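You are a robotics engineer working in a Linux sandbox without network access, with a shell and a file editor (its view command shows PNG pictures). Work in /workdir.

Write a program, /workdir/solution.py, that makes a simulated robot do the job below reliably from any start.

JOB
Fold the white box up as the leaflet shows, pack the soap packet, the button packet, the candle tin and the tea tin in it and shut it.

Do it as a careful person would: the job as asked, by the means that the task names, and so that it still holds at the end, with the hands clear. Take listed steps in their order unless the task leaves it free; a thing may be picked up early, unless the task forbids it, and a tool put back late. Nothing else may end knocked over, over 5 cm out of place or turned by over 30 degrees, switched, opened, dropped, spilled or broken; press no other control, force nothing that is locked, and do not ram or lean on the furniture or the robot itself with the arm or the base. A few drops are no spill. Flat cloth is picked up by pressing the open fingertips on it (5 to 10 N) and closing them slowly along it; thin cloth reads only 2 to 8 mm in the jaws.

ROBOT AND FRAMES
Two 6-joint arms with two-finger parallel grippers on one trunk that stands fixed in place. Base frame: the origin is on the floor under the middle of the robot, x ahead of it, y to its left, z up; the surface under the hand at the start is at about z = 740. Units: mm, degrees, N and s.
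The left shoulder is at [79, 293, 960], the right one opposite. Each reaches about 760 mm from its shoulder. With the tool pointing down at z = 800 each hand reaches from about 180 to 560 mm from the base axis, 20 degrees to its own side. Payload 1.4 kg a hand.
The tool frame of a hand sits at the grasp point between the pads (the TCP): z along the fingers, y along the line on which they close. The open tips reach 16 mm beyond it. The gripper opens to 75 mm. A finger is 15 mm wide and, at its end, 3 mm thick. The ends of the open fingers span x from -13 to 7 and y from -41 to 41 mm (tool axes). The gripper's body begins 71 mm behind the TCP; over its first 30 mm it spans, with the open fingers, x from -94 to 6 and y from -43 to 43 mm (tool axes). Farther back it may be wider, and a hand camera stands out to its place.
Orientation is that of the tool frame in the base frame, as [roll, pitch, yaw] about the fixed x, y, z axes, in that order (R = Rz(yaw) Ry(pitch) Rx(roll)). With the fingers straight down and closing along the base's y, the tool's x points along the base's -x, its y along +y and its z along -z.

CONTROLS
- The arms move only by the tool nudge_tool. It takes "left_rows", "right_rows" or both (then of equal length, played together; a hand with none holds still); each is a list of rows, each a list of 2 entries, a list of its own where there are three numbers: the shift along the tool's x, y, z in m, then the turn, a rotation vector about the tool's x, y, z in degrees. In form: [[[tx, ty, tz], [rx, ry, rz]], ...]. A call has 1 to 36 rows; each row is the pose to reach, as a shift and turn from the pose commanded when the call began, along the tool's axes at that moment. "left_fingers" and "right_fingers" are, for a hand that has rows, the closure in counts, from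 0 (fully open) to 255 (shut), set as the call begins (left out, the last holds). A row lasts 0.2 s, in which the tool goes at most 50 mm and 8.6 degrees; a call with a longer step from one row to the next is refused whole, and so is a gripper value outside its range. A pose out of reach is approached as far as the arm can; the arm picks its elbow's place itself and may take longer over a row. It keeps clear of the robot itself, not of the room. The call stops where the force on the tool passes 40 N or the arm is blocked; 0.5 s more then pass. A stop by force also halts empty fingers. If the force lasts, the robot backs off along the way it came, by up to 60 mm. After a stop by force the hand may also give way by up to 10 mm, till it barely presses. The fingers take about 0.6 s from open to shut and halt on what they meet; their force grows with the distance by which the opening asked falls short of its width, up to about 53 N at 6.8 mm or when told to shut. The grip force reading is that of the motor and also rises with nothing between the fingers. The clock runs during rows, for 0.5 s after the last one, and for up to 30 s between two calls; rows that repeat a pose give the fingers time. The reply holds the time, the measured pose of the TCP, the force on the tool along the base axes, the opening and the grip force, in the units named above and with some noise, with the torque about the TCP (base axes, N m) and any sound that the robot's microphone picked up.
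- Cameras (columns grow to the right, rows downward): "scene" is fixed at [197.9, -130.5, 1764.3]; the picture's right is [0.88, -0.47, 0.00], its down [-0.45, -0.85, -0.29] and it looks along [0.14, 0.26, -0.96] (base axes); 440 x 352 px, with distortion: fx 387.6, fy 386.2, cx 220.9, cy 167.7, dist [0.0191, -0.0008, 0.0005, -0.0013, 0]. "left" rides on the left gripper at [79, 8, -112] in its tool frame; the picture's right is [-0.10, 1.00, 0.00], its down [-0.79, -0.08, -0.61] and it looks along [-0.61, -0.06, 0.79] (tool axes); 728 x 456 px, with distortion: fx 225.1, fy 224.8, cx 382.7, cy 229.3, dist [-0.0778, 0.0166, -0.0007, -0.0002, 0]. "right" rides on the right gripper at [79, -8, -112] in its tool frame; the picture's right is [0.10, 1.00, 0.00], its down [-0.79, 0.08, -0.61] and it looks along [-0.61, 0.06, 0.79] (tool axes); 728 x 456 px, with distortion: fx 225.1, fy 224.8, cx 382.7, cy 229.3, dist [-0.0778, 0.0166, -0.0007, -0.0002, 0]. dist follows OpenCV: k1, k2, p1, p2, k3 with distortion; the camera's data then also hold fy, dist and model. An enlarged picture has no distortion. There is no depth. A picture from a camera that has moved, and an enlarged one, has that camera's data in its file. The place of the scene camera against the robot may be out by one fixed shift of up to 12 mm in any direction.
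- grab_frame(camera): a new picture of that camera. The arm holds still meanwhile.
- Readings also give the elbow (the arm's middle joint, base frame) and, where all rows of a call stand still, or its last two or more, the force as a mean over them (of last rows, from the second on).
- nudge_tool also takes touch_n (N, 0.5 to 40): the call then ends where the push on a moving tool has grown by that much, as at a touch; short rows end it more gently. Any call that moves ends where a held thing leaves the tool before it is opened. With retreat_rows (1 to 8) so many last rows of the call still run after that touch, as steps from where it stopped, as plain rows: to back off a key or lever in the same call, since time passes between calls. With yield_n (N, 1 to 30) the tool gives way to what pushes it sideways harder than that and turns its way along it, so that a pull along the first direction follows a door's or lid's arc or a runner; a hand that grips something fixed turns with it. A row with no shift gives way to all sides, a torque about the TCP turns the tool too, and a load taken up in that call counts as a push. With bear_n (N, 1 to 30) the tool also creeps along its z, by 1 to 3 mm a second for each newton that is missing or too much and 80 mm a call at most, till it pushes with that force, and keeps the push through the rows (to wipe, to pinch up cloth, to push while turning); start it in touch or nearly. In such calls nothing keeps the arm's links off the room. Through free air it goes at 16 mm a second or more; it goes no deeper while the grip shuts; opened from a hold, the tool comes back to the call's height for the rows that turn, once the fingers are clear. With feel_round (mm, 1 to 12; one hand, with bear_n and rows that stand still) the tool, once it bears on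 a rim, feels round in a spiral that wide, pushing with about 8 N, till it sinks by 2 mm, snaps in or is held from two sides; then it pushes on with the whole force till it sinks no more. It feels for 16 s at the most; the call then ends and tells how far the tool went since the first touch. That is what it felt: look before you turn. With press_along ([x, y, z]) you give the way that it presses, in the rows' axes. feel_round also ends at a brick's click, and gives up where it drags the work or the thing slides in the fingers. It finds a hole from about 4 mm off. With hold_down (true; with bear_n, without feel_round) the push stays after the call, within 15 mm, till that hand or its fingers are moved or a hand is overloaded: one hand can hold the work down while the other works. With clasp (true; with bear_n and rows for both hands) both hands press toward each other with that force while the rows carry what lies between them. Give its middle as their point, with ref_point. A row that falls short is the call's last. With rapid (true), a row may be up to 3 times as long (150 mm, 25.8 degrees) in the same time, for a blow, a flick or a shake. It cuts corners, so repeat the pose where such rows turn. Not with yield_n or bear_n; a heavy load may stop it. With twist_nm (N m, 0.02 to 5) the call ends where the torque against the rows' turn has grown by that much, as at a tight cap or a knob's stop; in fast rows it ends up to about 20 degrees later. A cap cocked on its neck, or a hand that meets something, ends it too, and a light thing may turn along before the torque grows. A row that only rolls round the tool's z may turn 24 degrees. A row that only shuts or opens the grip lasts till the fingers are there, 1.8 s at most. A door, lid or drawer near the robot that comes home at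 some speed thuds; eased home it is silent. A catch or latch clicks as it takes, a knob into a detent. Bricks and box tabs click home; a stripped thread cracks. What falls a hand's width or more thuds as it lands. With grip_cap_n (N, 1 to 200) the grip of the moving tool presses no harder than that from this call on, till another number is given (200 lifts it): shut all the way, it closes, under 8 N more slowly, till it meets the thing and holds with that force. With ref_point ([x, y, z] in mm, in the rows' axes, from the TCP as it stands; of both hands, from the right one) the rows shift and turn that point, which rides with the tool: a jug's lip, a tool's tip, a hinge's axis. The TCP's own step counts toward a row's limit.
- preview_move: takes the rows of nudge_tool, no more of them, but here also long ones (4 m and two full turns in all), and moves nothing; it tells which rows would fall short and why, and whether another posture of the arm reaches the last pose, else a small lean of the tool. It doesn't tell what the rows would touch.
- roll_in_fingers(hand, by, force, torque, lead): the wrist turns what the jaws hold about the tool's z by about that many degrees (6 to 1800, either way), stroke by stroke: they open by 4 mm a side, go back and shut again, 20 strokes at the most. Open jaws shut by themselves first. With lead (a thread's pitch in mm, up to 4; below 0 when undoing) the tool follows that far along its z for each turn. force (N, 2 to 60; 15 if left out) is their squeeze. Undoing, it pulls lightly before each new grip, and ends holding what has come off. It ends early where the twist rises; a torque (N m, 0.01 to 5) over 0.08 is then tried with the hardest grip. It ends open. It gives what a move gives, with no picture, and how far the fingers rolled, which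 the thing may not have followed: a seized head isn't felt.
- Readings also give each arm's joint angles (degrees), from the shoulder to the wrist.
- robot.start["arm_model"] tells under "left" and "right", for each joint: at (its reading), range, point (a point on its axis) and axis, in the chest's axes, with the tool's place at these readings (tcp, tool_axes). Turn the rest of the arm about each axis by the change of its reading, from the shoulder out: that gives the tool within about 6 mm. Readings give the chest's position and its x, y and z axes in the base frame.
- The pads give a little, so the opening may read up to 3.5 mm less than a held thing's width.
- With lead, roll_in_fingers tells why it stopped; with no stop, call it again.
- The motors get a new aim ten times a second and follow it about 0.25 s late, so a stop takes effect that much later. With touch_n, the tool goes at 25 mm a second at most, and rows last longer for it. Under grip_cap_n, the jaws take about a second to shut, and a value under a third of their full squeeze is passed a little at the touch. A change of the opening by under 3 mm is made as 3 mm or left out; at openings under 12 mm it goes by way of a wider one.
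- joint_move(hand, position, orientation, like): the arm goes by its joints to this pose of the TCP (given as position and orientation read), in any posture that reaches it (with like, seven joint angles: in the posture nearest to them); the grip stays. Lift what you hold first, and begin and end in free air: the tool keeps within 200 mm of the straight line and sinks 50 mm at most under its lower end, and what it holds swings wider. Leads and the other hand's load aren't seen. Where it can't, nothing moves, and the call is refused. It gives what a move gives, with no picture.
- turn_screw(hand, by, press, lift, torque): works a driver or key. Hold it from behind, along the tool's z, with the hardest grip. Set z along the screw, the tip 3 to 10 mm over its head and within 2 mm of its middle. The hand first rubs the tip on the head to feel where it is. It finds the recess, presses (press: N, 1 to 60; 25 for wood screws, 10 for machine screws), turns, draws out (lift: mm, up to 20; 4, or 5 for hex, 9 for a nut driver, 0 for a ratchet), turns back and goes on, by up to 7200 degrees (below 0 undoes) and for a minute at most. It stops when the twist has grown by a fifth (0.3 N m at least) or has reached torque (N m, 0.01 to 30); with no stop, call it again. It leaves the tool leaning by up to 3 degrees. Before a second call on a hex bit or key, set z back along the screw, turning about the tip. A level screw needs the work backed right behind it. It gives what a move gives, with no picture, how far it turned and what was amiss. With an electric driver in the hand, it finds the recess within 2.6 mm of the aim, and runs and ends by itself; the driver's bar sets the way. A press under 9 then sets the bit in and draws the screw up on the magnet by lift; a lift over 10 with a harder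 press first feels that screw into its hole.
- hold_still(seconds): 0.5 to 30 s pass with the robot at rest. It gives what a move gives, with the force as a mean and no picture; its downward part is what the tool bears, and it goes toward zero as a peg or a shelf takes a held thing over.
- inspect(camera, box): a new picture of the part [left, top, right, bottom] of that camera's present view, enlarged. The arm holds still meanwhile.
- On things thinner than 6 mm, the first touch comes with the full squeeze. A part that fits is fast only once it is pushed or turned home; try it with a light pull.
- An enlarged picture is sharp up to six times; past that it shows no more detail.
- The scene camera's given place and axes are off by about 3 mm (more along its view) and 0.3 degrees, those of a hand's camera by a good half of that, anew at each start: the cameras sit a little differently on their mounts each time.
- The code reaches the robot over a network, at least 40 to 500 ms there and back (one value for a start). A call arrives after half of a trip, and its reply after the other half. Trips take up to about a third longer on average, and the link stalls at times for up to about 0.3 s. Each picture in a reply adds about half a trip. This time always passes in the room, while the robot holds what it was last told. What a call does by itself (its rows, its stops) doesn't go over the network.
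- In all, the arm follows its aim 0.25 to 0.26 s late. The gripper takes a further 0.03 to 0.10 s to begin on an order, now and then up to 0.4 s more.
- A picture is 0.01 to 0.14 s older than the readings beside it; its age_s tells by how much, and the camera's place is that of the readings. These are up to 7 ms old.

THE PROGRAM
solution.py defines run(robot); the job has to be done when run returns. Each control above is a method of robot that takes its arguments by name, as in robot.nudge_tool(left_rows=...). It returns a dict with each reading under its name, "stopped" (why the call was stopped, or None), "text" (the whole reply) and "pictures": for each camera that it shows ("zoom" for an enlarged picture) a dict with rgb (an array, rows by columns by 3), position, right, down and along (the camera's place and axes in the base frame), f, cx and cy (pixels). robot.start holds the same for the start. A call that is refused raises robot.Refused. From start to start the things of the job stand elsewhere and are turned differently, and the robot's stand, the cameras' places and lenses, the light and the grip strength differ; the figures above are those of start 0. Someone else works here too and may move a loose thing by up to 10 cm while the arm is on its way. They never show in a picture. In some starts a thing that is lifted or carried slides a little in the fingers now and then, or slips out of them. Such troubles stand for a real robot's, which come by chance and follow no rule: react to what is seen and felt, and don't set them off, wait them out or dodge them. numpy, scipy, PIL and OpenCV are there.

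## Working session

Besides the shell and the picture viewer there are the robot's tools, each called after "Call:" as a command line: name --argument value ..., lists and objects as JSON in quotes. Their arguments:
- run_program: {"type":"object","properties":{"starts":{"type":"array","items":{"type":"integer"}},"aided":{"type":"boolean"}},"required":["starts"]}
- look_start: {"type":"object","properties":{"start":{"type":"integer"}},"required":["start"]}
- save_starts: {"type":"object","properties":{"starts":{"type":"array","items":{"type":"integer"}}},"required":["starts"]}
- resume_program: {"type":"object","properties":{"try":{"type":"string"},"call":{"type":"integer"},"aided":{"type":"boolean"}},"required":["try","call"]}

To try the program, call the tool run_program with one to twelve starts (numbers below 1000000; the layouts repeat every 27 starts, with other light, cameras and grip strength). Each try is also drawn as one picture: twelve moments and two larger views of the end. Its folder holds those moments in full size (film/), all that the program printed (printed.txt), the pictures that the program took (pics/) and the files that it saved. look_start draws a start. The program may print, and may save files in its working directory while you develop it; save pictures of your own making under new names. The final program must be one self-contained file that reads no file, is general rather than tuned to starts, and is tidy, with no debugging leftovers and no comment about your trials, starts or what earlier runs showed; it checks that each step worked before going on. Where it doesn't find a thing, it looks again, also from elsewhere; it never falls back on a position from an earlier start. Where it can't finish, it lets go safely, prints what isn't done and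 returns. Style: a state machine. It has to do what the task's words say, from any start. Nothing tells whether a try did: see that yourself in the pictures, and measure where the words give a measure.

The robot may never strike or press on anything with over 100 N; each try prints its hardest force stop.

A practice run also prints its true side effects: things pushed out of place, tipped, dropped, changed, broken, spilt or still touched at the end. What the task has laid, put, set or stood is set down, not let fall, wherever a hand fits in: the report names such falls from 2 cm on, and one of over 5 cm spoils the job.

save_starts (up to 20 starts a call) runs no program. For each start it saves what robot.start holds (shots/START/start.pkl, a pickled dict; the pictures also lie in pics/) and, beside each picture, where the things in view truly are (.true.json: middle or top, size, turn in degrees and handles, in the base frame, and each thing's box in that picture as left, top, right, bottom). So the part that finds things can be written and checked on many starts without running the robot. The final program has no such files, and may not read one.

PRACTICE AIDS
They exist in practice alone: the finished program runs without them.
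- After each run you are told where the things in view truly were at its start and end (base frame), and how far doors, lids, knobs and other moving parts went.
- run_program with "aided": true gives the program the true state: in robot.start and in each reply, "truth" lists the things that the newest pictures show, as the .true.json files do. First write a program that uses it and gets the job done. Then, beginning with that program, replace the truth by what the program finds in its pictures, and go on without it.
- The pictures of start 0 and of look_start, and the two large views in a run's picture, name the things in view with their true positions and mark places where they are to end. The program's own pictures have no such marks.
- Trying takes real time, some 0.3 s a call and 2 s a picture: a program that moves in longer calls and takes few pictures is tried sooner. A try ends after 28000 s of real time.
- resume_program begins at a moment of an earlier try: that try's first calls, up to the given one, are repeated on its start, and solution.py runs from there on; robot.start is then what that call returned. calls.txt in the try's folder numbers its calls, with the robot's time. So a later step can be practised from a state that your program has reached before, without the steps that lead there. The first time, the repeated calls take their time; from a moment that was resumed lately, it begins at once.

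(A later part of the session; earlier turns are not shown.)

```bash
cd /workdir; cat src/fold.py
```

```text
# ---------------------------------------------------------------- handling the box

def tool(p, lean=(0, 0), yaw=0.0, tip=TIP):
    """Hand pose with a point of the tool at p; lean moves the wrist toward +x and +y by so many degrees."""
    R = turn([-lean[1], lean[0], 0]) @ turn([0, 0, yaw]) @ DOWN
    return pose(np.asarray(p, float) - R @ np.asarray(tip, float), R)


def raised(T, height):
    return pose(height * Z) @ T


class Crease:
    """A crease in the box frame, with its panel's direction and the way that it goes at any angle."""

    def __init__(self, box, name):
        parent, point, axis, _ = PANELS[name]
        frame = inverse(box.place) @ box.frames()[parent]
        self.point, self.axis = apply(frame, [*point, CARD / 2]), frame[:3, :3] @ axis
        self.up = frame[:3, 2]
        self.out = np.cross(self.up, self.axis)
        self.depth = ((OUTLINES[name] - point) @ np.cross(Z, axis)[:2]).max()

    def along(self, angle):
        return turn(self.axis * angle) @ self.out

    def onward(self, angle):
        return turn(self.axis * angle) @ self.up

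    def at(self, angle, radius, behind=2.0):
        """A point so far behind the panel's outer face."""
        return self.point + radius * self.along(angle) - (CARD / 2 + behind) * self.onward(angle)

    def polar(self, point, behind=2.0):
        """Angle and radius at which a point lies behind the panel."""
        x, y = (point - self.point) @ self.out, (point - self.point) @ self.up
        radius = np.hypot(x, y)
        return (np.degrees(np.arctan2(y, x) + np.arcsin(min(1.0, (CARD / 2 + behind) / radius))) + 90) % 360 - 90, radius


class Finger:
    """A point of a hand to touch the box with, and the hand's axes in the box frame."""

    def __init__(self, hand, axes, tip=TIP):
        self.hand, self.axes, self.tip = hand, axes, np.asarray(tip, float)

    def at(self, point):
        return pose(np.asarray(point, float) - self.axes @ self.tip, self.axes)


class Hands:
    """Ways to handle the box. Points, poses and forces are in the box frame."""

    def __init__(self, rig, tracker):
        self.rig, self.tracker, self.arms = rig, tracker, rig.arms

    @property
    def box(self):
        return self.tracker.box

    def upright(self, hand, outward, forward=0.0, yaw=0.0, tip=TIP):
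        """A hand that leans to the side of its own arm, and away from the robot, by so many degrees."""
        return Finger(hand, self.box.place[:3, :3].T @ tool(np.zeros(3), (forward, SIDE[hand] * outward), yaw)[:3, :3], tip)

    def facing(self, hand, crease, lean, gap, which=1):
        """A hand that closes across a crease and leans outward: the end of its outer (1) or inner (-1) finger."""
        flip = np.sign((self.box.place[:3, :3] @ crease.out)[1])
        axes = turn(-crease.axis * lean) @ np.array([np.cross(flip * crease.out, -Z), flip * crease.out, -Z]).T
        return Finger(hand, axes, [1.5, which * flip * (gap / 2 + 1.5), 14.5])

    def where(self, finger):
        return apply(inverse(self.box.place) @ self.arms[finger.hand].place, finger.tip)

    def force(self, finger):
        return self.box.place[:3, :3].T @ self.arms[finger.hand].push(finger.tip)

    def go(self, paths, pushes=None, **options):
        place = self.box.place
        self.rig.move({hand: [place @ T for T in path] for hand, path in paths.items()},
                      pushes={hand: (np.array(forces, float) @ place[:3, :3].T, tip)
                              for hand, (forces, tip) in (pushes or {}).items()}, **options)

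    def lead(self, finger, points, gap=None, **options):
        """Move a finger through free air."""
        self.go({finger.hand: [finger.at(p) for p in points]}, gaps=None if gap is None else {finger.hand: gap}, **options)

    def push(self, finger, points, forces, speed=40.0, dwell=1, **options):
        """Move a finger through points while it pushes, with one force or with one for each point."""
        self.lead(finger, points, pushes={finger.hand: (forces, finger.tip)}, speed=speed, dwell=dwell, **options)

    def hover(self, finger, point, gap, high=55.0, low=10.0, **options):
        """Come down to just above a point; gives the place to aim at, which makes up for the arm's trailing."""
        self.lead(finger, [point + high * Z, point + low * Z], gap, dwell=1, **options)
        return point + np.clip(point - self.where(finger), -6, 6) * [1, 1, 0]

    def hold(self, finger, point, force, gap=0):
        """Press the fingertips on a point, and leave them pressing."""
        point = np.array(point, float)
        aim = self.hover(finger, point, gap, high=max(68 - point[2], 45), grip_cap_n=200)
        self.push(finger, [aim - 2.5 * Z], -1.0 * Z, speed=30)
        self.push(finger, [point], -force * Z)

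    def lift_off(self, hand, height=70.0):
        aim = self.arms[hand].aim
        self.rig.move({hand: [aim, raised(aim, height)]})

    def withdraw(self, hand):
        """Draw a hand back along its fingers, and up, if it is low."""
        arm = self.arms[hand]
        if apply(arm.place, TIP)[2] < TABLE + 110:
            back = arm.aim @ pose(-30 * Z)
            self.rig.move({hand: [back, raised(back, 35)]}, speed=60)

    def wall_grip(self, side, u, yaw):
        """The pose in which a hand grips a standing side wall from above."""
        lean = np.cos(np.radians(self.box.angles[side + ' side']))
        return tool((u, SIDE[side] * (96.5 + 30 * lean), 27), (0, 0), yaw)

    def grab(self, hand, grip):
        self.go({hand: [raised(grip, 58), raised(grip, 41)]}, gaps={hand: 40}, grip_cap_n=200)
        self.go({hand: [grip]}, speed=80, dwell=1)
        if not 1.0 < self.rig.grip(hand, 0, 30) < 11.0:
            raise Failure('the side wall is not between the fingers')

    def let_go(self, hand):
        self.rig.grip(hand, 36)
        self.lift_off(hand, 48)

    def drag(self, places):
        """Slide the flat blank through some places, with two fingertips pressed on it."""
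        across, fingers, spots, paths, pushes = 120 * places[len(places) // 2][1, :3], {}, {}, {}, {}
        for hand, arm in self.arms.items():
            spots[hand] = 20 * X + SIDE[hand] * across
            track = np.array([apply(place, spots[hand]) for place in places])
            lean = first(lean for lean in product(range(0, -40, -6), [0])
                         if arm.reaches([tool(p, lean) for p in (track[0] + 70 * Z, track[-1] + 70 * Z)]))
            fingers[hand], paths[hand] = self.upright(hand, 0, lean[0]), [tool(p, lean) for p in track]
            pushes[hand] = np.array([2.4 * unit(way) - 6.0 * Z for way in np.gradient(track, axis=0) + 1e-6]), TIP
        self.go({hand: [finger.at(spots[hand] + w * Z) for w in (62, 10)] for hand, finger in fingers.items()},
                gaps=dict.fromkeys(HANDS, 0), grip_cap_n=200)
        for force in (1.0, 6.0):
            self.rig.move({hand: paths[hand][0] for hand in HANDS}, speed=30, dwell=1, pushes=dict.fromkeys(HANDS, (-force * Z, TIP)))
        self.tracker.box = Box(places[-1], self.box.angles)
        self.rig.move(paths, speed=50, dwell=1, pushes=pushes)
        lags = {hand: (paths[hand][-1] - arm.place)[:3, 3] * [1, 1, 0] for hand, arm in self.arms.items()}
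        self.rig.move({hand: pose(lags[hand]) @ paths[hand][-1] for hand in HANDS}, speed=50, dwell=1,
                      pushes={hand: (forces[-1], TIP) for hand, (forces, _) in pushes.items()})
        ends = {hand: paths[hand][-1] for hand in HANDS}
        self.rig.move(ends, pushes=dict.fromkeys(HANDS, (-6.0 * Z, TIP)))
        self.rig.move({hand: [T, raised(T, 62)] for hand, T in ends.items()})

    def wall_to_grip(self, places):
        """The hand and its grip on a side wall that take the tray through the most of these places, and how many."""
        for count in range(len(places), 1, -1):
            for hand, side, u, yaw in product(('right', 'left'), ('right', 'left'), (20, -15), (0, 180)):
                grip = self.wall_grip(side, u + (15 if yaw else -15), yaw)
                way = [place @ grip for place in places[:count]]
                if self.arms[hand].reaches([raised(way[0], 58), *way, raised(way[-1], 48)]):
                    return hand, grip, count
        raise Failure('no hand reaches a side wall')

    def shift(self, hand, grip, places):
        """Take the tray by a side wall and slide it through some places."""
        self.grab(hand, grip)
        self.tracker.box = Box(places[-1], self.box.angles)
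        self.rig.move({hand: [place @ grip for place in places]}, speed=70, spin=30, dwell=1)
        self.let_go(hand)

    def pry(self, hand, name, goal, press, squeeze, slide=0.0):
        """Start a crease that lies flat: one finger stands behind it, the other squeezes the panel's edge and tilts it up."""
        crease, wide = Crease(self.box, name), 74.0
        level = self.facing(hand, crease, 0, wide, -1)
        inner = np.sign(level.tip[1])

        def standing(gap, tilt):
            return Finger(hand, turn(crease.axis * tilt) @ level.axes, [1.5, inner * (gap / 2 + 1), 16])

        def bear(poses, force, gap, **options):
            self.go({hand: poses}, pushes={hand: (force, standing(gap, 0).tip)}, **({'dwell': 1} | options))

        down, inward, flat = -press * Z, -6.0 * crease.out, -3.0
        foot = crease.point + slide * crease.axis + (crease.depth + 3.5 - wide) * crease.out + CARD / 2 * Z
        aim = self.hover(standing(wide, flat), foot, wide, grip_cap_n=squeeze)
        bear([standing(wide, flat).at(aim - 3 * Z)], -1.0 * Z, 0, speed=30)
        ready = [standing(wide - 4, flat).at(foot)]
        bear(ready, down, 0.8 * wide, speed=30)
        bear(ready, down + inward, 0.8 * wide, speed=30)
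        bear(ready, down + inward, 0.8 * wide, gaps={hand: wide - 22}, grip_cap_n=squeeze, dwell=3)
        gap, tilt = self.arms[hand].gap, flat
        foot[:2] = self.where(standing(gap, 0))[:2]
        if gap > wide - 12:
            angles = np.radians(np.linspace(0, goal, 5)[1:])
            across, height = gap + 1 - crease.depth * (1 - np.cos(angles)), crease.depth * np.sin(angles) - CARD
            tilts = np.degrees(np.arctan2(height, across))
            arc = [standing(span - 1, tilt).at(foot) for span, tilt in zip(np.hypot(across, height), tilts)]
            bear(arc, down + inward, 1.2 * gap, spin=14, dwell=2)
            bear(arc[-1:], down, 1.2 * gap, dwell=0)
            tilt = tilts[-1]
        bear([standing(wide, tilt).at(foot)], down, wide, gaps={hand: 75})
        self.go({hand: [standing(wide, tilt).at(foot), standing(wide, 0).at(foot + 55 * Z)]})

    def swing(self, finger, crease, goal, radius, force=2.0):
        """Push a panel round its crease with the force that it is felt to need; gives the angle that it came to."""
        pad = np.degrees(np.arctan2(-finger.axes[2, 2], -finger.axes[:, 2] @ crease.out))

        def felt():
            """Where the fingertip is, and the panel's angle, whose edge may rest higher up on the pad."""
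            angle, reach = crease.polar(self.where(finger))
            ahead = np.degrees(np.arcsin(np.clip(reach * np.sin(np.radians(pad - angle)) / crease.depth, -1, 1)))
            return angle, reach, max(angle, pad - ahead) if angle < pad else angle

        (angle, reach, panel), stalls = felt(), 0
        while angle < goal - 3 and stalls < 6:
            ends = np.linspace(angle, min(goal, angle + 14), 3)[1:]
            pull = np.clip(0.2 * (radius - reach), -2, 2) - 1.5 * (panel < 30)
            self.push(finger, [crease.at(a, radius) for a in ends],
                      [force * crease.onward(a) + pull * crease.along(a) for a in ends + panel - angle], speed=50)
            before, (angle, reach, panel) = angle, felt()
            force = np.clip(self.force(finger) @ crease.onward(panel), 0, 8)
            stalls += (angle < before + 1.5) * (2 if force > 7 else 1)
        return angle

    def fold(self, hand, name, goal, radius, wait, slide=0.0):
        """Slide a finger under a panel whose crease was started, and fold it over. The box has to be held."""
        crease = Crease(self.box, name)
        crease.point += slide * crease.axis
        finger = self.facing(hand, crease, 40, 34)
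        start = crease.point + (crease.depth + 10) * crease.out
        self.lead(finger, [start + 60 * Z, start + 10 * Z], 34, grip_cap_n=200)
        self.push(finger, [start], -1.0 * Z, speed=30)
        self.push(finger, [start + 1.5 * Z - 16 * crease.out], -2.0 * crease.out - 0.7 * Z, speed=20)
        angle = self.swing(finger, crease, goal, radius)
        if wait and angle > goal - 20:
            self.rig.wait(wait)
        free = max(0.6 * angle - 27, 5)
        away = crease.at(free, radius, 12) + (16 * crease.out if angle < 45 else 0)
        self.lead(finger, [crease.at(a, radius) for a in np.linspace(angle, free, 6)] + [away, away + 55 * Z], speed=80)

    def round_ear(self, finger, name, thickness, radius, goal):
        """Push an ear round with a finger that reaches so far to each side of its tip; gives the way back out."""
        crease, begin, up = Crease(self.box, name), min(self.box.angles[name], 80), -finger.axes[:, 2]
        section = np.array([[x, y, 0] for x in (5.5, -20) for y in thickness]) @ finger.axes.T

        def behind(angle, clear=0.0):
            normal, along = crease.onward(angle), crease.along(angle)
            corner = section[np.argmax(section @ (normal - 0.01 * along))]
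            reach = max(radius, 35 / np.sin(np.radians(max(angle, 90)))) - 0.5 * corner @ along
            point = crease.point + 1.5 * up + reach * along - (CARD / 2 + corner @ normal + clear) * normal
            return point + max(NEAREST - self.box.point(*point)[0], 0) * self.box.place[0, :3]

        self.lead(finger, [behind(begin, 16) + 50 * up], 2 * abs(finger.tip[1]), grip_cap_n=200)
        self.lead(finger, [behind(begin, 16)], speed=80, dwell=1)
        angles = np.linspace(begin, goal, 10)
        self.push(finger, [behind(a) for a in angles], [2.0 * crease.onward(a) for a in angles], speed=50)
        way = [behind(a) for a in np.linspace(goal, 68, 5)]
        return way + [behind(68, 8), behind(68, 8) + 50 * up]

    def fold_front_ear(self, hand, name, goal):
        """Fold a front ear in with the shut fingers, their sloping edge turned away from its crease. The box has to be held."""
        up = np.sign(Crease(self.box, name).axis[2]) * Crease(self.box, name).axis
        finger = Finger(hand, np.array([SIDE[hand] * np.cross(up, X), SIDE[hand] * X, -up]).T)
        self.lead(finger, self.round_ear(finger, name, (-6, 6), 35, goal), speed=80)

    def fold_back_ear(self, hand, name, goal, wait):
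        """Push a back ear round with one finger, then pinch it toward its side wall. The box has to be held."""
        crease, s, wide = Crease(self.box, name), SIDE[hand], 56.0
        up, gap = np.sign(crease.axis[2]) * crease.axis, CARD + 41.5 * np.sin(np.radians(goal)) - 0.8
        finger = Finger(hand, np.array([-X, np.cross(up, X), -up]).T, [1.5, -s * wide / 2, 16])
        way_out = self.round_ear(finger, name, (0, -6 * s), 42, 128)
        pinch, between = Finger(hand, finger.axes), [crease.point + 1.5 * up - 36 * crease.out + (gap - CARD) / 2 * crease.up]
        self.lead(pinch, between, gap, dwell=3)
        self.rig.wait(wait)
        self.lead(pinch, between, wide, dwell=1)
        self.lead(finger, way_out, speed=80)

    def slip_under(self, finger, crease, gap, radii, lifter, grip, height):
        """Tilt the box by a side wall, slide a finger under a panel that lies flat, and set the box down again."""
        outside, edge, under = (crease.point + radius * crease.out for radius in (radii[0], crease.depth + 12, radii[1]))
        self.lead(finger, [outside + 90 * Z], gap, grip_cap_n=200)
        self.grab(lifter, grip)
        self.go({lifter: [raised(grip, height)]}, dwell=1)
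        self.lead(finger, [outside + 10 * Z])
        self.lead(finger, [edge + 2 * Z, under + 2.5 * Z], speed=40, dwell=1)
        self.go({lifter: [raised(grip, 3)]}, speed=50, dwell=1)
        self.let_go(lifter)

    def inner_wall(self, front, rim, inner, radius, behind=1.5):
        return Crease(self.box.folded({'front': front, 'rim': rim}), 'inner').at(inner, radius, behind)

    def raise_front(self):
        """Stand the front wall up and bend the inner wall over its top, so that both creases take a set."""
        crease = Crease(self.box, 'front')
        crease.depth = 99.5
        finger = self.facing('right', crease, 48, 30)
        if self.box.angles['front'] < 12:
            self.slip_under(finger, crease, 30, (118, 86), 'left', self.wall_grip('left', 20, -180), 21)
            self.hold(self.upright('left', 28), (22, 25, 2), 16)
        else:
            below = crease.at(max(self.box.angles['front'] - 20, 5), 88)
            self.lead(finger, [below + [-45, 0, 70]], 30)
            self.hold(self.upright('left', 28), (22, 25, 2), 16)
            self.lead(finger, [below + [-35, 0, 0], below], speed=80)
        if self.swing(finger, crease, 96, 90) < 80:
            raise Failure('the front wall did not come up')
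        rim = Crease(self.box.folded({'front': 92}), 'rim')
        for steps in (((16, 45, 3.2, -1.6), (33, 45, 3.4, -3.2)), ((52, 44, 2.4, -4.8), (70, 42, 1.0, -5.5), (86, 40, 0.0, -6.0))):
            self.push(finger, [rim.at(a, r, 1.5) for a, r, _, _ in steps], [(u, 0, w) for _, _, u, w in steps])
        self.rig.wait(1.5)
        back = [self.inner_wall(90, 58, 8, 34), self.inner_wall(70, 48, 5, 34), self.inner_wall(42, 38, 3, 34, 8)]
        self.lead(finger, back + [back[-1] + [-14, 0, 35]], speed=80)
        self.lift_off('left')

    def stand_wall(self, crease, gap):
        """Hold the floor down and push the front wall upright, by its inner wall unless that is bent too far; gives the hand's lean."""
        now = self.box.angles
        if now['rim'] + now['inner'] < 58:
            lean, opening, forces = 22, gap, [(1.3, 0, -0.8), (1.8, 0, -2)]
            finger = self.facing('right', crease, lean, gap, -1)
            way = [self.inner_wall(min(now['front'], 70) - 8, now['rim'] - 3, now['inner'] - 3, 37, 12)]
            way += [self.inner_wall(front, max(rim, now['rim']), max(8, now['inner']), 37) for front, rim in ((70, 40), (88, 46))]
        else:
            lean, opening, forces = 50, 75, [2.0 * crease.onward(70), 4.0 * X]
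            finger = self.facing('right', crease, lean, opening)
            way = [crease.at(angle, radius) for angle, radius in ((max(now['front'] - 20, 20), 32), (70, 34), (89, 36))]
        self.lead(finger, [way[0] + [-25, 0, 45]], opening, grip_cap_n=200)
        self.hold(self.upright('left', 32), (25, 25, 2), 16)
        self.lead(finger, way[:1], speed=80)
        self.push(finger, way[1:], forces)
        if opening != gap:
            self.push(self.facing('right', crease, lean, gap), way[-1:], forces[-1], gap=gap)
        return lean

    def roll_inner_wall(self):
        """Ride the inner wall down with one finger, while the other comes down outside, and shut them on the double wall."""
        crease, gap, hinge, radius = Crease(self.box, 'front'), 44.0, np.array([-69, 0, 48]), 36.0
        steep, down = self.stand_wall(crease, gap), 4.0
        finger = self.facing('right', crease, steep, gap, -1)

        def polar():
            u, _, w = self.where(finger) - hinge
            return np.degrees(np.arctan2(u, w)), np.hypot(u, w)

        angle, reach = polar()
        for _ in range(18):
            goal = angle + 16
            if down > 12:
                # The ears are caught under the inner wall. They slip back when it is eased and the front wall leans out.
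                hinge[0], down = -77, 2.0
                angle, reach = polar()
                goal = angle - 16
            finger = self.facing('right', crease, min(steep, np.interp(goal, (41, 71, 131), (52, 31, 6))), gap, -1)
            inward = np.interp(goal, (56, 90), (1.5, 0)) + np.clip(0.3 * (radius - reach), -2.5, 0)
            self.push(finger, [hinge + turn(goal * Y) @ (radius * Z)], (inward, 0, -down))
            angle, reach = polar()
            down = max(2.0 * (angle < goal - 8) - self.force(finger)[2], 3)
            if angle > 126:
                self.latch(crease, finger)
                break
        both = Finger('right', finger.axes)
        here = self.where(both) * [1, 0, 1]
        self.lead(both, [here + Z])
        self.lead(both, [here + 10 * Z], 75, grip_cap_n=200, dwell=3)
        self.lead(both, [(-80, 0, 100)], speed=100)
        self.lift_off('left')

    def latch(self, crease, inner):
        """Squeeze the double wall shut. Tilting the hand lifts the tabs over the floor; sliding it down rubs them into the slots."""
        def both(lean):
            return Finger('right', self.facing('right', crease, lean, 0).axes)

        wall = [(-64, 0, 13)]
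        self.push(Finger('right', both(0).axes, inner.tip), [(-41, 0, 13)], (-2, 0, -4))
        for opening, lean, force in ((None, 6, 19), (15, 9, 21), (15, 6, 24)):
            self.lead(both(-2), wall, opening, speed=25, dwell=2)
            self.lead(both(-2), wall, 0, grip_cap_n=35, dwell=5)
            self.rig.jaws('right')
            self.push(both(lean), wall, 2 * Z, spin=15, dwell=3)
            self.push(both(-4), wall, 2 * Z, spin=15, dwell=3)
            if self.arms['right'].gap < 13:
                self.push(both(0), wall, -force * Z, grip_cap_n=force / 2, dwell=5)
            if 'click' in self.rig.heard:
                return

    def press_rim(self, v, force):
        """Press on the top of the front wall, which drives the inner wall's tabs into their slots."""
        self.hold(self.upright('right', -2, yaw=90), (-61, v, 49.5), force)
        self.rig.wait(0.5)
        self.lift_off('right', 45)

    def raise_lid(self):
        """Stand the back wall up with the lid on it, so that its crease takes a set."""
        crease = Crease(self.box, 'back')
        crease.depth = 175.0
        finger = self.facing('left', crease, 50, 75)
        self.slip_under(finger, crease, 75, (193 + 40 * max(np.cos(np.radians(self.box.angles['flap'])), 0), 160), 'right', self.wall_grip('right', 35, 0), 25)
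        self.hold(self.upright('right', 32), (0, 0, 2), 18)
        angle = self.swing(finger, crease, 98, 160, force=1.0)
        self.rig.wait(5)
        away = crease.point + 230 * crease.out + 90 * Z
        self.lead(finger, [crease.at(a, 160) for a in np.linspace(angle, min(angle, 28), 6)] + [away], speed=100)
        self.lift_off('right', 90)

    def bring_lid_over(self, pusher):
        """Hold the tray by its front wall, and push the lid till it hangs over the tray; gives its angle."""
        now, holder = self.box.angles, self.upright('right', 50)
        self.lead(pusher, [(300, 0, 190)], 0, grip_cap_n=200)
        self.hold(holder, (-65, 0, 50), 12)
        start = min(now['back'], 80) - 10
        hinge = Crease(self.box.folded({'back': start}), 'lid')
        self.lead(pusher, [hinge.at(now['lid'], 125, 45), hinge.at(now['lid'], 103, 14)])
        backs = np.linspace(start + 15, 90, 4)
        hinges = [Crease(self.box.folded({'back': back}), 'lid') for back in backs]
        self.push(pusher, [hinge.at(now['lid'], 103) for hinge in hinges],
                  [f * hinge.onward(now['lid']) for f, hinge in zip((0.3, 0.5, 0.8, 1.2), hinges)], speed=70)
        lids = np.linspace(min(now['lid'], 50), 58, 5)[1:]
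        self.push(pusher, [hinges[-1].at(a, 103) for a in lids], [1.8 * hinges[-1].onward(a) for a in lids], speed=60)
        self.lead(holder, [(-65, 0, 50), (-110, 0, 75), (-115, 0, 150)])
        return hinges[-1].polar(self.where(pusher), 6)[0]

    def shut(self):
        """Bring the lid over, tuck its flap behind the front wall with the pad of one finger, and press it down with the other."""
        v, back = -40 * Y, self.upright('left', 55)
        lid, flap = self.bring_lid_over(back), self.box.angles['flap']
        hinge, lower = Crease(self.box.folded({'back': 90}), 'lid'), self.upright('right', 10, tip=[1.5, -37.5, 15.5])

        def on_flap(lid, flap, behind=0.0):
            return Crease(self.box.folded({'back': 90, 'lid': lid}), 'flap').at(flap, 28, behind) + v

        self.lead(lower, [on_flap(lid, flap, 25) - 10 * X, on_flap(lid, flap, 12)], 75)
        self.lead(lower, [on_flap(lid + 4, flap + 6)], speed=30, dwell=1)
        stop = np.array([72.5, 0, 36]) + v
        self.lead(back, [hinge.at(lid, 103, 25), (110, 0, 100), stop + 16 * X])
        self.lead(back, [stop], speed=30, dwell=1)

        def tuck(finger, point, force, tip):
            self.go({'right': [finger.at(point)], 'left': [back.at(stop)]}, speed=30, dwell=1,
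                    pushes={'right': (force, tip), 'left': (-force[0] * X, TIP)})

        for lid, flap, more in ((63, 76, 0.5), (66, 88, 0.5), (67, 98, 0.5), (67, 106, 0.5), (69, 108, 0), (73, 106, 0)):
            force = np.clip(self.force(lower), -5, 5) * [1, 0, 1] + more * X
            tuck(lower, on_flap(lid, flap), force, lower.tip)
        # The flap's end slides down the pad into the tray, while the other finger comes down on the lid.
        for lean, u, w, inward, more in ((10, -53, 53, 1.1, 1.2), (5, -54, 52, 1.1, 1.2), (-1, -60, 54, 0.5, 0), (-3, -63, 55, 0, 0)):
            lower, upper = (self.upright('right', lean, tip=lower.tip * [1, side, 1]) for side in (1, -1))
            down = np.clip(more - self.force(upper)[2], 3, 12)
            tuck(lower, np.array([u, 0, w]) + v, np.array([inward * force[0], 0, -down]), upper.tip)
        tuck(lower, np.array([-64, 0, 59]) + v, np.zeros(3), TIP)
        self.go({'right': [lower.at(np.array([-68, 0, 130]) + v)], 'left': [back.at(stop + [60, 0, 40])]}, speed=80)

    def press_lid(self):
        """Press the lid down with one finger till the other lands on the front wall, which leaves the lid flush."""
        self.hold(self.upright('right', 0), (-51.5, 0, 50), 13, gap=26)
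        self.rig.wait(3)
        self.lift_off('right', 70)
```

```bash
cd /workdir; cat src/job.py src/scene.py
```

```text
# ---------------------------------------------------------------- the job

def both(name, angle):
    return {f'{hand} {name}': angle for hand in HANDS}


WALLED = both('side', 90) | both('front ear', 90) | both('back ear', 90)
TRAY = WALLED | {'front': 90, 'rim': 90, 'inner': 90}
SHUT = TRAY | both('wing', 92) | {'back': 88, 'lid': 89, 'flap': 90}

# The searches that find the shape of the front wall and its inner wall, be they loose or latched; and that of the lid.
FRONT = [[{'front': front, 'rim': min(bend, 50), 'inner': max(bend - 50, 0)} for front in range(0, 67, 6) for bend in range(0, 127, 6)],
         span({'front': (0, 66)}), span({'inner': (-6, 78)}), [{}, TRAY], [both('front ear', angle) for angle in range(58, 91, 4)]]
LID = [span({'back': (24, 90), 'lid': (0, 66), 'flap': (60, 60)}, 6) + span({'back': (82, 88), 'lid': (72, 90), 'flap': (90, 90)}, 6),
       span({'lid': (0, 92)}), span({'back': (24, 92)}), span({'flap': (45, 96)})]

# For each place that the box is worked on: where the hands come low there (u from and to, v to both sides),
# and how the box is folded when it leaves.
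STATIONS = {'walls': ((-135, 135, 178), WALLED), 'front': ((-262, -170, 45), TRAY),
            'wings': ((140, 240, 180), TRAY | both('wing', 90)), 'lid': ((240, 325, 45), SHUT)}
SPOTS = {'soap packet': (27, -50), 'button packet': (-20, -50), 'candle tin': (17, 58), 'tea tin': (-12, 10)}
TRAY_ROOM = CUBE * [62, 92, 12] + [3, 0, 14]


def route(box, goal, back):
    """Places of the box on its way to a goal, turning about its middle and staying short of x = back."""
    middle, shape = pose(56 * X), apply(inverse(box.place), box.edges())
    d = difference(goal @ middle, box.place @ middle)
    steps = int(max(np.linalg.norm(d[:3]) / 25, abs(d[5]) / 7.5, 1)) + 1
    places = [blend(box.place @ middle, goal @ middle, (k + 1) / steps) @ inverse(middle) for k in range(steps)]
    return [box.place] + [pose(-max(apply(place, shape)[:, 0].max() - back, 0) * X) @ place for place in places]


class Job:
    """The state machine. Each state looks at what is there, does the next piece of its step, and names the next state."""

    STEPS = {'survey': 'find the flat box', 'sides': 'fold the sides up', 'ears': 'fold the ears in',
             'front': 'fold the front wall and roll the inner wall in', 'tabs': 'press the tabs home',
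             'wings': "fold the lid's wings", 'flap': "fold the lid's flap", 'lid': 'raise the lid',
             'pack': 'pack the things', 'shut': 'shut the box'}

    def __init__(self, robot):
        self.rig = Rig(robot)
        self.scene = Scene(self.rig)
        self.hands, self.porter = Hands(self.rig, self.scene.tracker), Porter(self.scene)
        self.state, self.tries, self.troubles = 'survey', Counter(), Counter()

    @property
    def box(self):
        return self.scene.box

    def run(self):
        while self.state != 'done':
            try:
                self.state = getattr(self, self.state)()
            except Failure as failure:
                print(f'Trouble while trying to {self.STEPS[self.state]}: {failure}')
                self.troubles[self.state] += 1
                self.back_off()
                if isinstance(failure, Exhausted) or self.troubles[self.state] > 8:
                    steps = list(self.STEPS)
                    print('Not done:', '; '.join(self.STEPS[step] for step in steps[steps.index(self.state):]))
                    return
        print('The box is folded, packed and shut.')

    def attempt(self, what, limit, *choices):
        """Count a try at something, note what it may do to the creases, and give the number of earlier tries."""
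        if self.tries[what] >= limit:
            raise Exhausted(f'could not {what} in {limit} tries')
        self.tries[what] += 1
        self.scene.choices = list(choices)
        return self.tries[what] - 1

    def back_off(self):
        """Stop pushing, set down what is carried, draw both hands out of the work, and make their commands known again."""
        arms = self.rig.arms
        for step in (lambda: self.rig.move({hand: arm.place for hand, arm in arms.items()}), self.porter.give_back,
                     lambda: self.rig.move({}, gaps=dict.fromkeys(HANDS, 75), grip_cap_n=200, dwell=4),
                     lambda: self.hands.withdraw('left'), lambda: self.hands.withdraw('right'), self.rig.settle):
            try:
                step()
            except Failure as failure:
                print('Trouble while backing off:', failure)

    # ---- where the box is worked on

    def station(self, name):
        front, back = self.scene.table.front, self.scene.table.back
        x, y, heading = {'walls': (np.clip(back - 298, 292, max(front + 90, 340)), 0, 0), 'front': (max(front + 75, 335), 0, 90),
                         'wings': (max(front + 5, 248), 0, 0), 'lid': (max(front + 70, 325), -60, 90)}[name]
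        return pose([x, y, TABLE], turn(heading * Z))

    def work_area(self, name):
        """The cells that the box and the hands will sweep, from the way to this station on."""
        box, cells, names = self.box, footprint(self.box), list(STATIONS)
        for name in names[names.index(name):]:
            (near, far, wide), folds = STATIONS[name]
            for place in route(box, self.station(name), self.scene.table.back - 6):
                footprint(Box(place, box.angles), cells)
            box = Box(self.station(name), folds)
            paint(cells, apply(box.place, [(u, v, 0) for u in (near, far) for v in (-wide, wide)]))
        return cells > 0

    def ready_at(self, name, u):
        """Look at the box. If a thing is in the way or the box is not at its station, see to that and give False."""
        self.scene.look(u)
        busy = self.work_area(name)
        room = distance_to(busy)
        for thing in self.scene.things:
            if thing.place is None:
                self.scene.locate(thing)
            if not thing.packed and min(room[cell_of(p)] for p in thing.corners()) < 10 and self.tries[f'move the {thing.name}'] < 4:
                self.attempt(f'move the {thing.name}', 4)
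                self.porter.put_aside(thing, busy)
                return False
        places = route(self.box, self.station(name), self.scene.table.back - 6)
        off = difference(places[-1], self.box.place)
        flat = min(self.box.angles[hand + ' side'] for hand in HANDS) < 60
        shift, spin = (18, 9) if flat else (26, 13) if name == 'walls' else (16, 6)
        if np.linalg.norm(off[:2]) < shift and abs(off[5]) < spin and not (name == 'walls' and self.box.place[0, 3] < 284):
            return True
        self.attempt(f'bring the box to where its {name} can be folded', 16)
        if flat:
            stages = np.ceil(abs(off[5]) / 46 + 0.01)
            self.hands.drag(places[:1 + int(np.ceil((len(places) - 1) / stages))])
        else:
            hand, grip, count = self.hands.wall_to_grip(places)
            self.scene.park(OTHER[hand])
            self.hands.shift(hand, grip, places[:count])
        return False

    def fold_panel(self, hand, name, holder, pry, fold):
        """Start a panel's crease if it lies flat, or else hold the box down and fold the panel over."""
        angle = self.box.angles[name]
        if angle < 3.5:
            self.attempt(f'start the crease of the {name}', 6, span({name: (0, 45)}, 1.5))
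            self.hands.pry(hand, name, **pry)
        else:
            again = self.attempt(f'fold the {name}', 5, span({name: (0, 110)}))
            self.hands.hold(*holder)
            self.hands.fold(hand, name, **fold | {'goal': fold['goal'] + 3 * again})
            self.hands.lift_off(OTHER[hand])

    # ---- the states

    def survey(self):
        self.scene.survey()
        return 'sides'

    def sides(self):
        if not self.ready_at('walls', 20):
            return 'sides'
        for hand, s in SIDE.items():
            if self.box.angles[hand + ' side'] < 72:
                self.fold_panel(hand, hand + ' side', (self.hands.upright(OTHER[hand], 20), (0, -s * 25, 2), 14),
                                dict(goal=24, press=22, squeeze=14), dict(goal=140, radius=39, wait=8))
                return 'sides'
        return 'ears'

    def ears(self):
        """The front ears are left short of square, so that they lie against the front wall when its inner wall comes over them."""
        now = self.box.angles
        for (hand, s), (ear, enough) in product(SIDE.items(), (('back', 84), ('front', 62))):
            name = f'{hand} {ear} ear'
            if now[name] < enough:
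                standing = [span({other: (54, 105)}) for other in WALLED if other != name and now[other] > 54]
                again = self.attempt(f'fold the {name}', 5, *standing, span({name: (0, 114)}))
                if ear == 'back':
                    self.hands.hold(self.hands.upright(OTHER[hand], 25), (-12, -s * 20, 2), 14)
                    self.hands.fold_back_ear(hand, name, 156 + 2 * min(again, 2), 3 + 2 * again)
                else:
                    self.hands.hold(self.hands.upright(OTHER[hand], 30), (24, s * 2, 2), 14)
                    self.hands.fold_front_ear(hand, name, 134 + 3 * min(again, 2))
                self.hands.lift_off(OTHER[hand])
                self.scene.look()
                return 'ears'
        return 'front'

    def front(self):
        if not self.ready_at('front', -40):
            return 'front'
        now = self.box.angles
        if now['front'] > 78:
            return 'tabs'
        self.rig.heard = ''
        if now['front'] < 25 or now['rim'] < 15:
            self.attempt('raise the front wall', 4, *FRONT)
            self.hands.raise_front()
        else:
            self.attempt('roll the inner wall in', 7, *FRONT)
            self.hands.roll_inner_wall()
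        return 'front'

    def tabs(self):
        if self.box.angles['front'] <= 78:
            return 'front'
        if self.tries['press the tabs home'] and self.rig.heard.count('click') >= 2:
            self.scene.tracker.fix({name: angle for name, angle in TRAY.items() if 'back' not in name})
            return 'wings'
        again = self.attempt('press the tabs home', 6, *FRONT)
        self.scene.park('left')
        self.hands.press_rim((0, -45, 45)[again % 3], 19 + again)
        self.scene.look(-40)
        return 'tabs'

    def wings(self):
        if not self.ready_at('wings', 130):
            return 'wings'
        for hand, s in SIDE.items():
            if self.box.angles[hand + ' wing'] < 86:
                self.fold_panel(hand, hand + ' wing', (self.hands.upright(OTHER[hand], 22, -12), (185, -s * 10, 2), 16),
                                dict(goal=29, press=22, squeeze=14, slide=4 * s), dict(goal=156, radius=32, wait=5, slide=4 * s))
                return 'wings'
        return 'flap'

    def flap(self):
        if not self.ready_at('lid', 150):
            return 'flap'
        if self.box.angles['flap'] > 44:
            return 'lid'
        self.fold_panel('left', 'flap', (self.hands.upright('right', 27), (185, 0, 2), 20),
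                        dict(goal=29, press=24, squeeze=15), dict(goal=106, radius=32, wait=0))
        return 'flap'

    def lid(self):
        if self.box.angles['back'] > 22:
            return 'pack'
        self.attempt('raise the lid', 4, span({'back': (0, 66), 'lid': (0, 60)}, 6), span({'back': (0, 66)}), span({'lid': (0, 60)}))
        self.hands.raise_lid()
        self.scene.look(80)
        return 'lid'

    def pack(self):
        if not self.ready_at('lid', 40):
            return 'pack'
        for thing in self.scene.things:
            room = apply(self.box.place, TRAY_ROOM)
            thing.packed = max(thing.shows_within(view, self.scene.tracker.tints[view.hand], room) for view in self.scene.views) > 30
            if not thing.packed:
                self.attempt(f'pack the {thing.name}', 7)
                self.pack_one(thing)
                return 'pack'
        return 'shut'

    def pack_one(self, thing):
        self.scene.locate(thing)
        hand, spot = 'left' if thing.place[1] > 0 else 'right', self.box.point(*SPOTS[thing.name], CARD)
        grip = next(self.porter.grips(thing, hand, True), None)
        if grip is None:
            self.porter.put_aside(thing, self.work_area('lid'))
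            return
        self.porter.pick(thing, hand, grip)
        self.porter.put(pose(spot, turn((turn_of(self.box.place)[2] - 90 + self.porter.yaws(thing, grip)[0]) * Z)))
        thing.packed = True

    def shut(self):
        now = self.box.angles
        if self.tries['press the lid down'] and now['lid'] + now['back'] > 173:
            self.scene.park(*HANDS)
            return 'done'
        if now['lid'] > 68 and now['back'] > 72:
            self.attempt('press the lid down', 4, *LID)
            self.scene.park('left')
            self.hands.press_lid()
        else:
            self.attempt('shut the box', 5, *LID)
            self.hands.shut()
        self.scene.look()
        return 'shut'


def run(robot):
    Job(robot).run()


# ---------------------------------------------------------------- looking and getting about

def sight(distance):
    """The point of the tool that lies so far along the part of its camera's view that the fingers leave free."""
    return np.array([79 - 0.25 * distance, 0, -112 + 0.968 * distance])


class Scene:
    """What is known of the box, the things and the table; the looks that keep it up to date; and ways through the air."""

    # place over the table, lean and yaw of the left hand, in which it looks at the flat blank to learn its arm's errors
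    SURVEY = [((390, 110, 150), (0, 10), 0), ((340, 130, 70), (-10, 35), -45), ((500, 90, 70), (-25, 25), 20),
              ((470, 120, 110), (0, 15), -60), ((340, 80, 60), (-25, 20), 10), ((410, 100, 60), (10, 20), -10)]
    LOOKS = [(305, 20, 0.66), (350, 10, 0.6), (325, 34, 0.5)]       # distance, outward lean, share of edges that must fit

    def __init__(self, rig):
        self.rig, self.arms, self.tracker = rig, rig.arms, Tracker(rig)
        self.things, self.table = things_to_pack(), None
        self.views = [self.tracker.view(hand, rig.robot.start['pictures'][hand]) for hand in HANDS]
        self.choices = []                           # what the creases may have done since the last look

    @property
    def box(self):
        return self.tracker.box

    def obstacles(self, without):
        """Points on everything that a hand must not run into."""
        points = [self.box.edges()] if self.box else [np.zeros((1, 3))]
        if self.table:
            points.append(MAP[::2, ::2][self.table.taken[::2, ::2]] + 45 * Z)
        for thing in self.things:
            if thing is not without and thing.place is not None:
                points.append(MAP[paint(np.zeros(MAP.shape[:2], np.uint8), thing.corners()) > 0] + thing.size[2] * Z)
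        return np.concatenate(points)

    def rise(self, T, gap, points, beside, below):
        """How far a hand has to rise from a pose to stay clear of the points, by so much beside and below it."""
        parts = gripper_parts(gap) + bracket_parts() + [np.array([[-32, -gap / 2, 0], [32, gap / 2, 16]])] * (below > 0)
        low, high = np.array([(part.min(0), part.max(0)) for part in parts]).transpose(1, 0, 2)
        low, high = low - [beside, beside, np.inf], high + [beside, beside, below]
        points = points[np.linalg.norm(points - T[:3, 3], axis=1) < 260]
        for height in range(0, 200, 8):
            local = apply(inverse(raised(T, height)), points)[:, None]
            if not ((local > low) & (local < high)).all(2).any():
                break
        return height

    def fly(self, goals, without=None, **options):
        """Move hands to their goals, over whatever lies on the way."""
        points, paths = self.obstacles(without), {}
        for hand, goal in goals.items():
            arm, d = self.arms[hand], difference(goal, self.arms[hand].aim)
            steps = int(max(np.linalg.norm(d[:3]) / 28, np.linalg.norm(d[3:]) / 7)) + 1
            way = [blend(arm.aim, goal, k / steps) for k in range(steps + 1)]
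            gap = max(arm.gap, options.get('gaps', {}).get(hand, 0))
            heights = np.pad([self.rise(T, gap, points, 14, 22) for T in way], 1)
            paths[hand] = [raised(T, heights[k:k + 3].max()) for k, T in enumerate(way)] + way[-1:]
        self.rig.move(paths, **options)

    def park(self, *hands):
        self.fly({hand: tool((320, SIDE[hand] * 290, TABLE + 160), (0, SIDE[hand] * 10)) for hand in hands})

    def watch(self, targets, distance, outward, yaw=0.0):
        """Let each of some hands take a picture of its target."""
        def viewpoints(hand):
            for lean, nearer in product(range(0, -50, -8), (0, 30)):
                yield tool(targets[hand], (lean, SIDE[hand] * outward), SIDE[hand] * yaw, sight(distance - nearer))

        self.fly({hand: first(T for T in viewpoints(hand) if self.arms[hand].reaches([T])) for hand in targets}, dwell=1)
        self.views = [self.tracker.view(hand, self.rig.picture(hand)) for hand in targets]
        return self.views

    def notice(self, views):
        """Note where the views show the things that are still to be packed; gives those that they show."""
        shown = []
        for thing in self.things:
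            sightings = [] if thing.packed else list(filter(None, (thing.seek(view, self.tracker.tints[view.hand]) for view in views)))
            if sightings:
                _, thing.place, thing.yaw = min(sightings, key=lambda sighting: sighting[0])
                shown.append(thing)
        return shown

    def survey(self):
        """Find the flat blank, learn the arms' errors from its edges, and map the table."""
        tracker, views, prior = self.tracker, list(self.views), self.tracker.save()
        tracker.tints = {view.hand: table_tint(view) for view in views}
        apparent = find_blank(views)
        tracker.box = apparent[0]
        if tracker.fit(views, (12, 7, 4, 3, 2), apparent) < 0.5:
            tracker.restore(prior)
            self.watch({hand: np.array([400, SIDE[hand] * 60, TABLE]) for hand in HANDS}, 340, 15)
            raise Failure('the flat box is not in sight')
        middle = self.box.point(56, 0)
        offset = np.array([np.clip(middle[0] - 423, -60, 10), np.clip(middle[1], -70, 70), TABLE])
        for p, (forward, outward), yaw in self.SURVEY:
            self.fly({hand: tool(offset + np.multiply(p, [1, s, 1]), (forward, s * outward), s * yaw) for hand, s in SIDE.items()},
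                     dwell=1)
            views += [tracker.view(hand, self.rig.picture(hand)) for hand in HANDS]
            tracker.fit(views[-2:], (16, 10, 6, 4, 3, 2))
        views += self.watch({hand: np.array([400, SIDE[hand] * 330, TABLE]) for hand in HANDS}, 340, -10, 30)
        tracker.spread = prior[1].copy()
        if tracker.fit(views, (3, 2, 2)) < 0.6:
            tracker.restore(prior)
            raise Failure('the pictures of the flat box do not agree')
        self.table = Table(views, self.tracker.tints, self.box, self.notice(views))

    def look(self, u=20.0):
        """Look at the box, about the point u of its middle line, and bring its model up to date."""
        known, higher = self.tracker.save(), max(self.box.edges()[:, 2].max() - TABLE - 100, 0)
        for distance, outward, enough in self.LOOKS:
            target = self.box.point(u, 0)
            views = self.watch({hand: target + SIDE[hand] * 50 * Y for hand in HANDS}, distance + higher, outward)
            for far in (False, True):
                if self.tracker.follow(views, self.choices, far) > enough:
                    self.choices = []
                    self.notice(views)
                    return
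                self.tracker.restore(known)
        raise Failure('the box is not as expected')

    def locate(self, thing):
        """Look at a thing from close by, and search the table for it if it is not where it was."""
        places = [np.array([x, y, TABLE]) for x, y in product((270, 420, 570), (-380, -200, 0, 200, 380))]
        if thing.place is not None:
            places = [thing.place] + sorted(places, key=lambda p: np.linalg.norm(p - thing.place))
        for place in places:
            hand = 'left' if place[1] > 0 else 'right'
            self.park(OTHER[hand])
            if thing in self.notice(self.watch({hand: place}, 260 if place is places[0] else 320, 0)):
                if np.linalg.norm(thing.place - place) < 60 or thing in self.notice(self.watch({hand: thing.place}, 260, 0)):
                    return
        raise Failure(f'the {thing.name} is not in sight')


# ---------------------------------------------------------------- carrying things

class Porter:
    """Picks the things up and sets them down."""

    OPENING, HEIGHT = 70.0, 6.0         # of the fingers before they grip, and of their ends over the thing's foot

    def __init__(self, scene):
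        self.scene, self.rig, self.arms = scene, scene.rig, scene.arms
        self.load = None                # the hand that holds a thing, the thing, and the hand's pose in the thing's frame

    def grips(self, thing, hand, upright):
        """Poses of a hand, in the thing's frame, in which it can take the thing where it lies; the best come first."""
        arm, points = self.arms[hand], self.scene.obstacles(thing)
        way = thing.place - arm.points[1]
        natural = np.degrees(np.arctan2(way[1], way[0])) / 2 - thing.yaw
        turns = range(0, 360, 20) if thing.is_round else (0, 180) if upright else (0, 180, 90, 270)
        for lean, yaw in sorted(product((0,) if upright else (0, -12, -24, -34, 12, 24), turns), key=lambda option: (
                2 * abs(option[0]) + abs(wrap(option[1] - natural)) / 3 + 100 * (not thing.is_round and option[1] % 180 > 0))):
            grip = pose(np.zeros(3), turn(yaw * Z)) @ tool(self.HEIGHT * Z, (lean, 0))
            T = thing.frame @ grip
            if arm.reaches([raised(T, 60), T]) and not self.scene.rise(T, self.OPENING, points, 3, 0):
                yield grip

    def pick(self, thing, hand, grip):
        """Take a thing, once the camera has shown it between the fingers."""
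        scene, arm, T = self.scene, self.arms[hand], thing.frame @ grip
        width = abs(grip[:2, 1]) @ thing.size[:2] if not thing.is_round else thing.size[0]
        scene.fly({hand: raised(T, 34)}, thing, gaps={hand: 75 if width > 50 else self.OPENING}, grip_cap_n=200, dwell=1)
        for height in (34, 0):
            place, yaw = thing.place, thing.yaw
            if thing not in scene.notice([scene.tracker.view(hand, self.rig.picture(hand))]):
                raise Failure(f'the {thing.name} is no longer under the hand')
            turned = 0.0 if thing.is_round else wrap(2 * (thing.yaw - yaw)) / 2
            thing.yaw = yaw + turned
            if np.linalg.norm(thing.place - place) > (14 if height else 7) or abs(turned) > 15:
                raise Failure(f'the {thing.name} has moved')
            T = thing.frame @ grip
            trailing = np.clip(arm.aim - arm.place, -6, 6)[:3, 3] * [1, 1, 0]
            self.rig.move({hand: [pose(trailing) @ raised(T, w) for w in (height, 0)]}, speed=50, dwell=1)
        grip = inverse(thing.frame) @ arm.place
        if abs(self.rig.grip(hand, 0, 12) - width + 1.5) > 4.5:
            raise Failure(f'the {thing.name} is not well between the fingers')
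        self.load = hand, thing, pose(-(apply(grip, TIP) @ grip[:3, 1]) * grip[:3, 1]) @ grip

    def put(self, frame):
        """Carry the load to a place, and set it down."""
        hand, thing, grip = self.load
        arm, T = self.arms[hand], frame @ grip
        gap, start = arm.gap, raised(arm.aim, 32)
        self.rig.move({hand: start}, speed=80)
        self.scene.fly({hand: raised(T, 32)}, thing, speed=120, dwell=1)
        trailing = np.clip(arm.aim - arm.place, -6, 6)[:3, 3] * [1, 1, 0]
        if abs(arm.gap - gap) > 4:
            raise Failure(f'the {thing.name} has slipped')
        self.rig.move({hand: [pose(trailing) @ raised(T, w) for w in (28, 8)]}, speed=60)
        self.rig.move({hand: pose(trailing) @ T}, speed=25, dwell=2, pushes={hand: (-2.0 * Z, TIP)})
        if (arm.place - T)[2, 3] > 7:
            raise Failure(f'the {thing.name} does not come down')
        self.load, thing.place, thing.yaw = None, frame[:3, 3], turn_of(frame)[2]
        self.rig.move({hand: pose(trailing) @ T})
        self.rig.grip(hand, gap + 8)
        self.rig.move({hand: raised(arm.aim, 60)}, speed=80)

    def give_back(self):
        """Set a load down where it was taken, unless it has left the fingers."""
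        if self.load:
            hand, thing, _ = self.load
            try:
                if self.arms[hand].gap > 30:
                    self.put(thing.frame)
            finally:
                self.load = None

    def free_places(self, thing, busy):
        """Places for a thing, the best first: out of the way of the work and of all else, in easy reach, and near."""
        table, cells = self.scene.table, busy | self.scene.table.taken | ~self.scene.table.seen
        for other in self.scene.things:
            if other is not thing and other.place is not None:
                cells = cells | (np.linalg.norm(MAP - other.place, axis=-1) < 42)
        easy = (np.hypot(MAP[..., 0] - 60, np.abs(MAP[..., 1]) - 300) < 445) & (np.abs(MAP[..., 1]) < 470)
        easy &= (MAP[..., 0] > max(table.front + 50, 265)) & (MAP[..., 1] * thing.place[1] >= 0)
        merit = np.minimum(distance_to(cells), 58) - 0.04 * np.linalg.norm(MAP - thing.place, axis=-1)
        return MAP[easy][np.argsort(-merit[easy])[:40:4]]

    def put_aside(self, thing, busy):
        """Move a thing to a free place."""
        self.scene.locate(thing)
        hand = 'left' if thing.place[1] > 0 else 'right'
        options = ((grip, pose(place, turn(yaw * Z))) for grip in self.grips(thing, hand, False)
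                   for place in self.free_places(thing, busy) for yaw in self.yaws(thing, grip))
        grip, frame = first((grip, frame) for grip, frame in options
                            if self.arms[hand].reaches([raised(frame @ grip, 60), frame @ grip]))
        self.pick(thing, hand, grip)
        self.put(frame)

    @staticmethod
    def yaws(thing, grip):
        """Yaws of a thing that leave its long side along x, or a round one in the hand that closes along y."""
        held = np.degrees(np.arctan2(-grip[0, 1], grip[1, 1]))
        return [-held] if thing.is_round else sorted((0, 180), key=lambda yaw: abs(wrap(yaw + held)))
```

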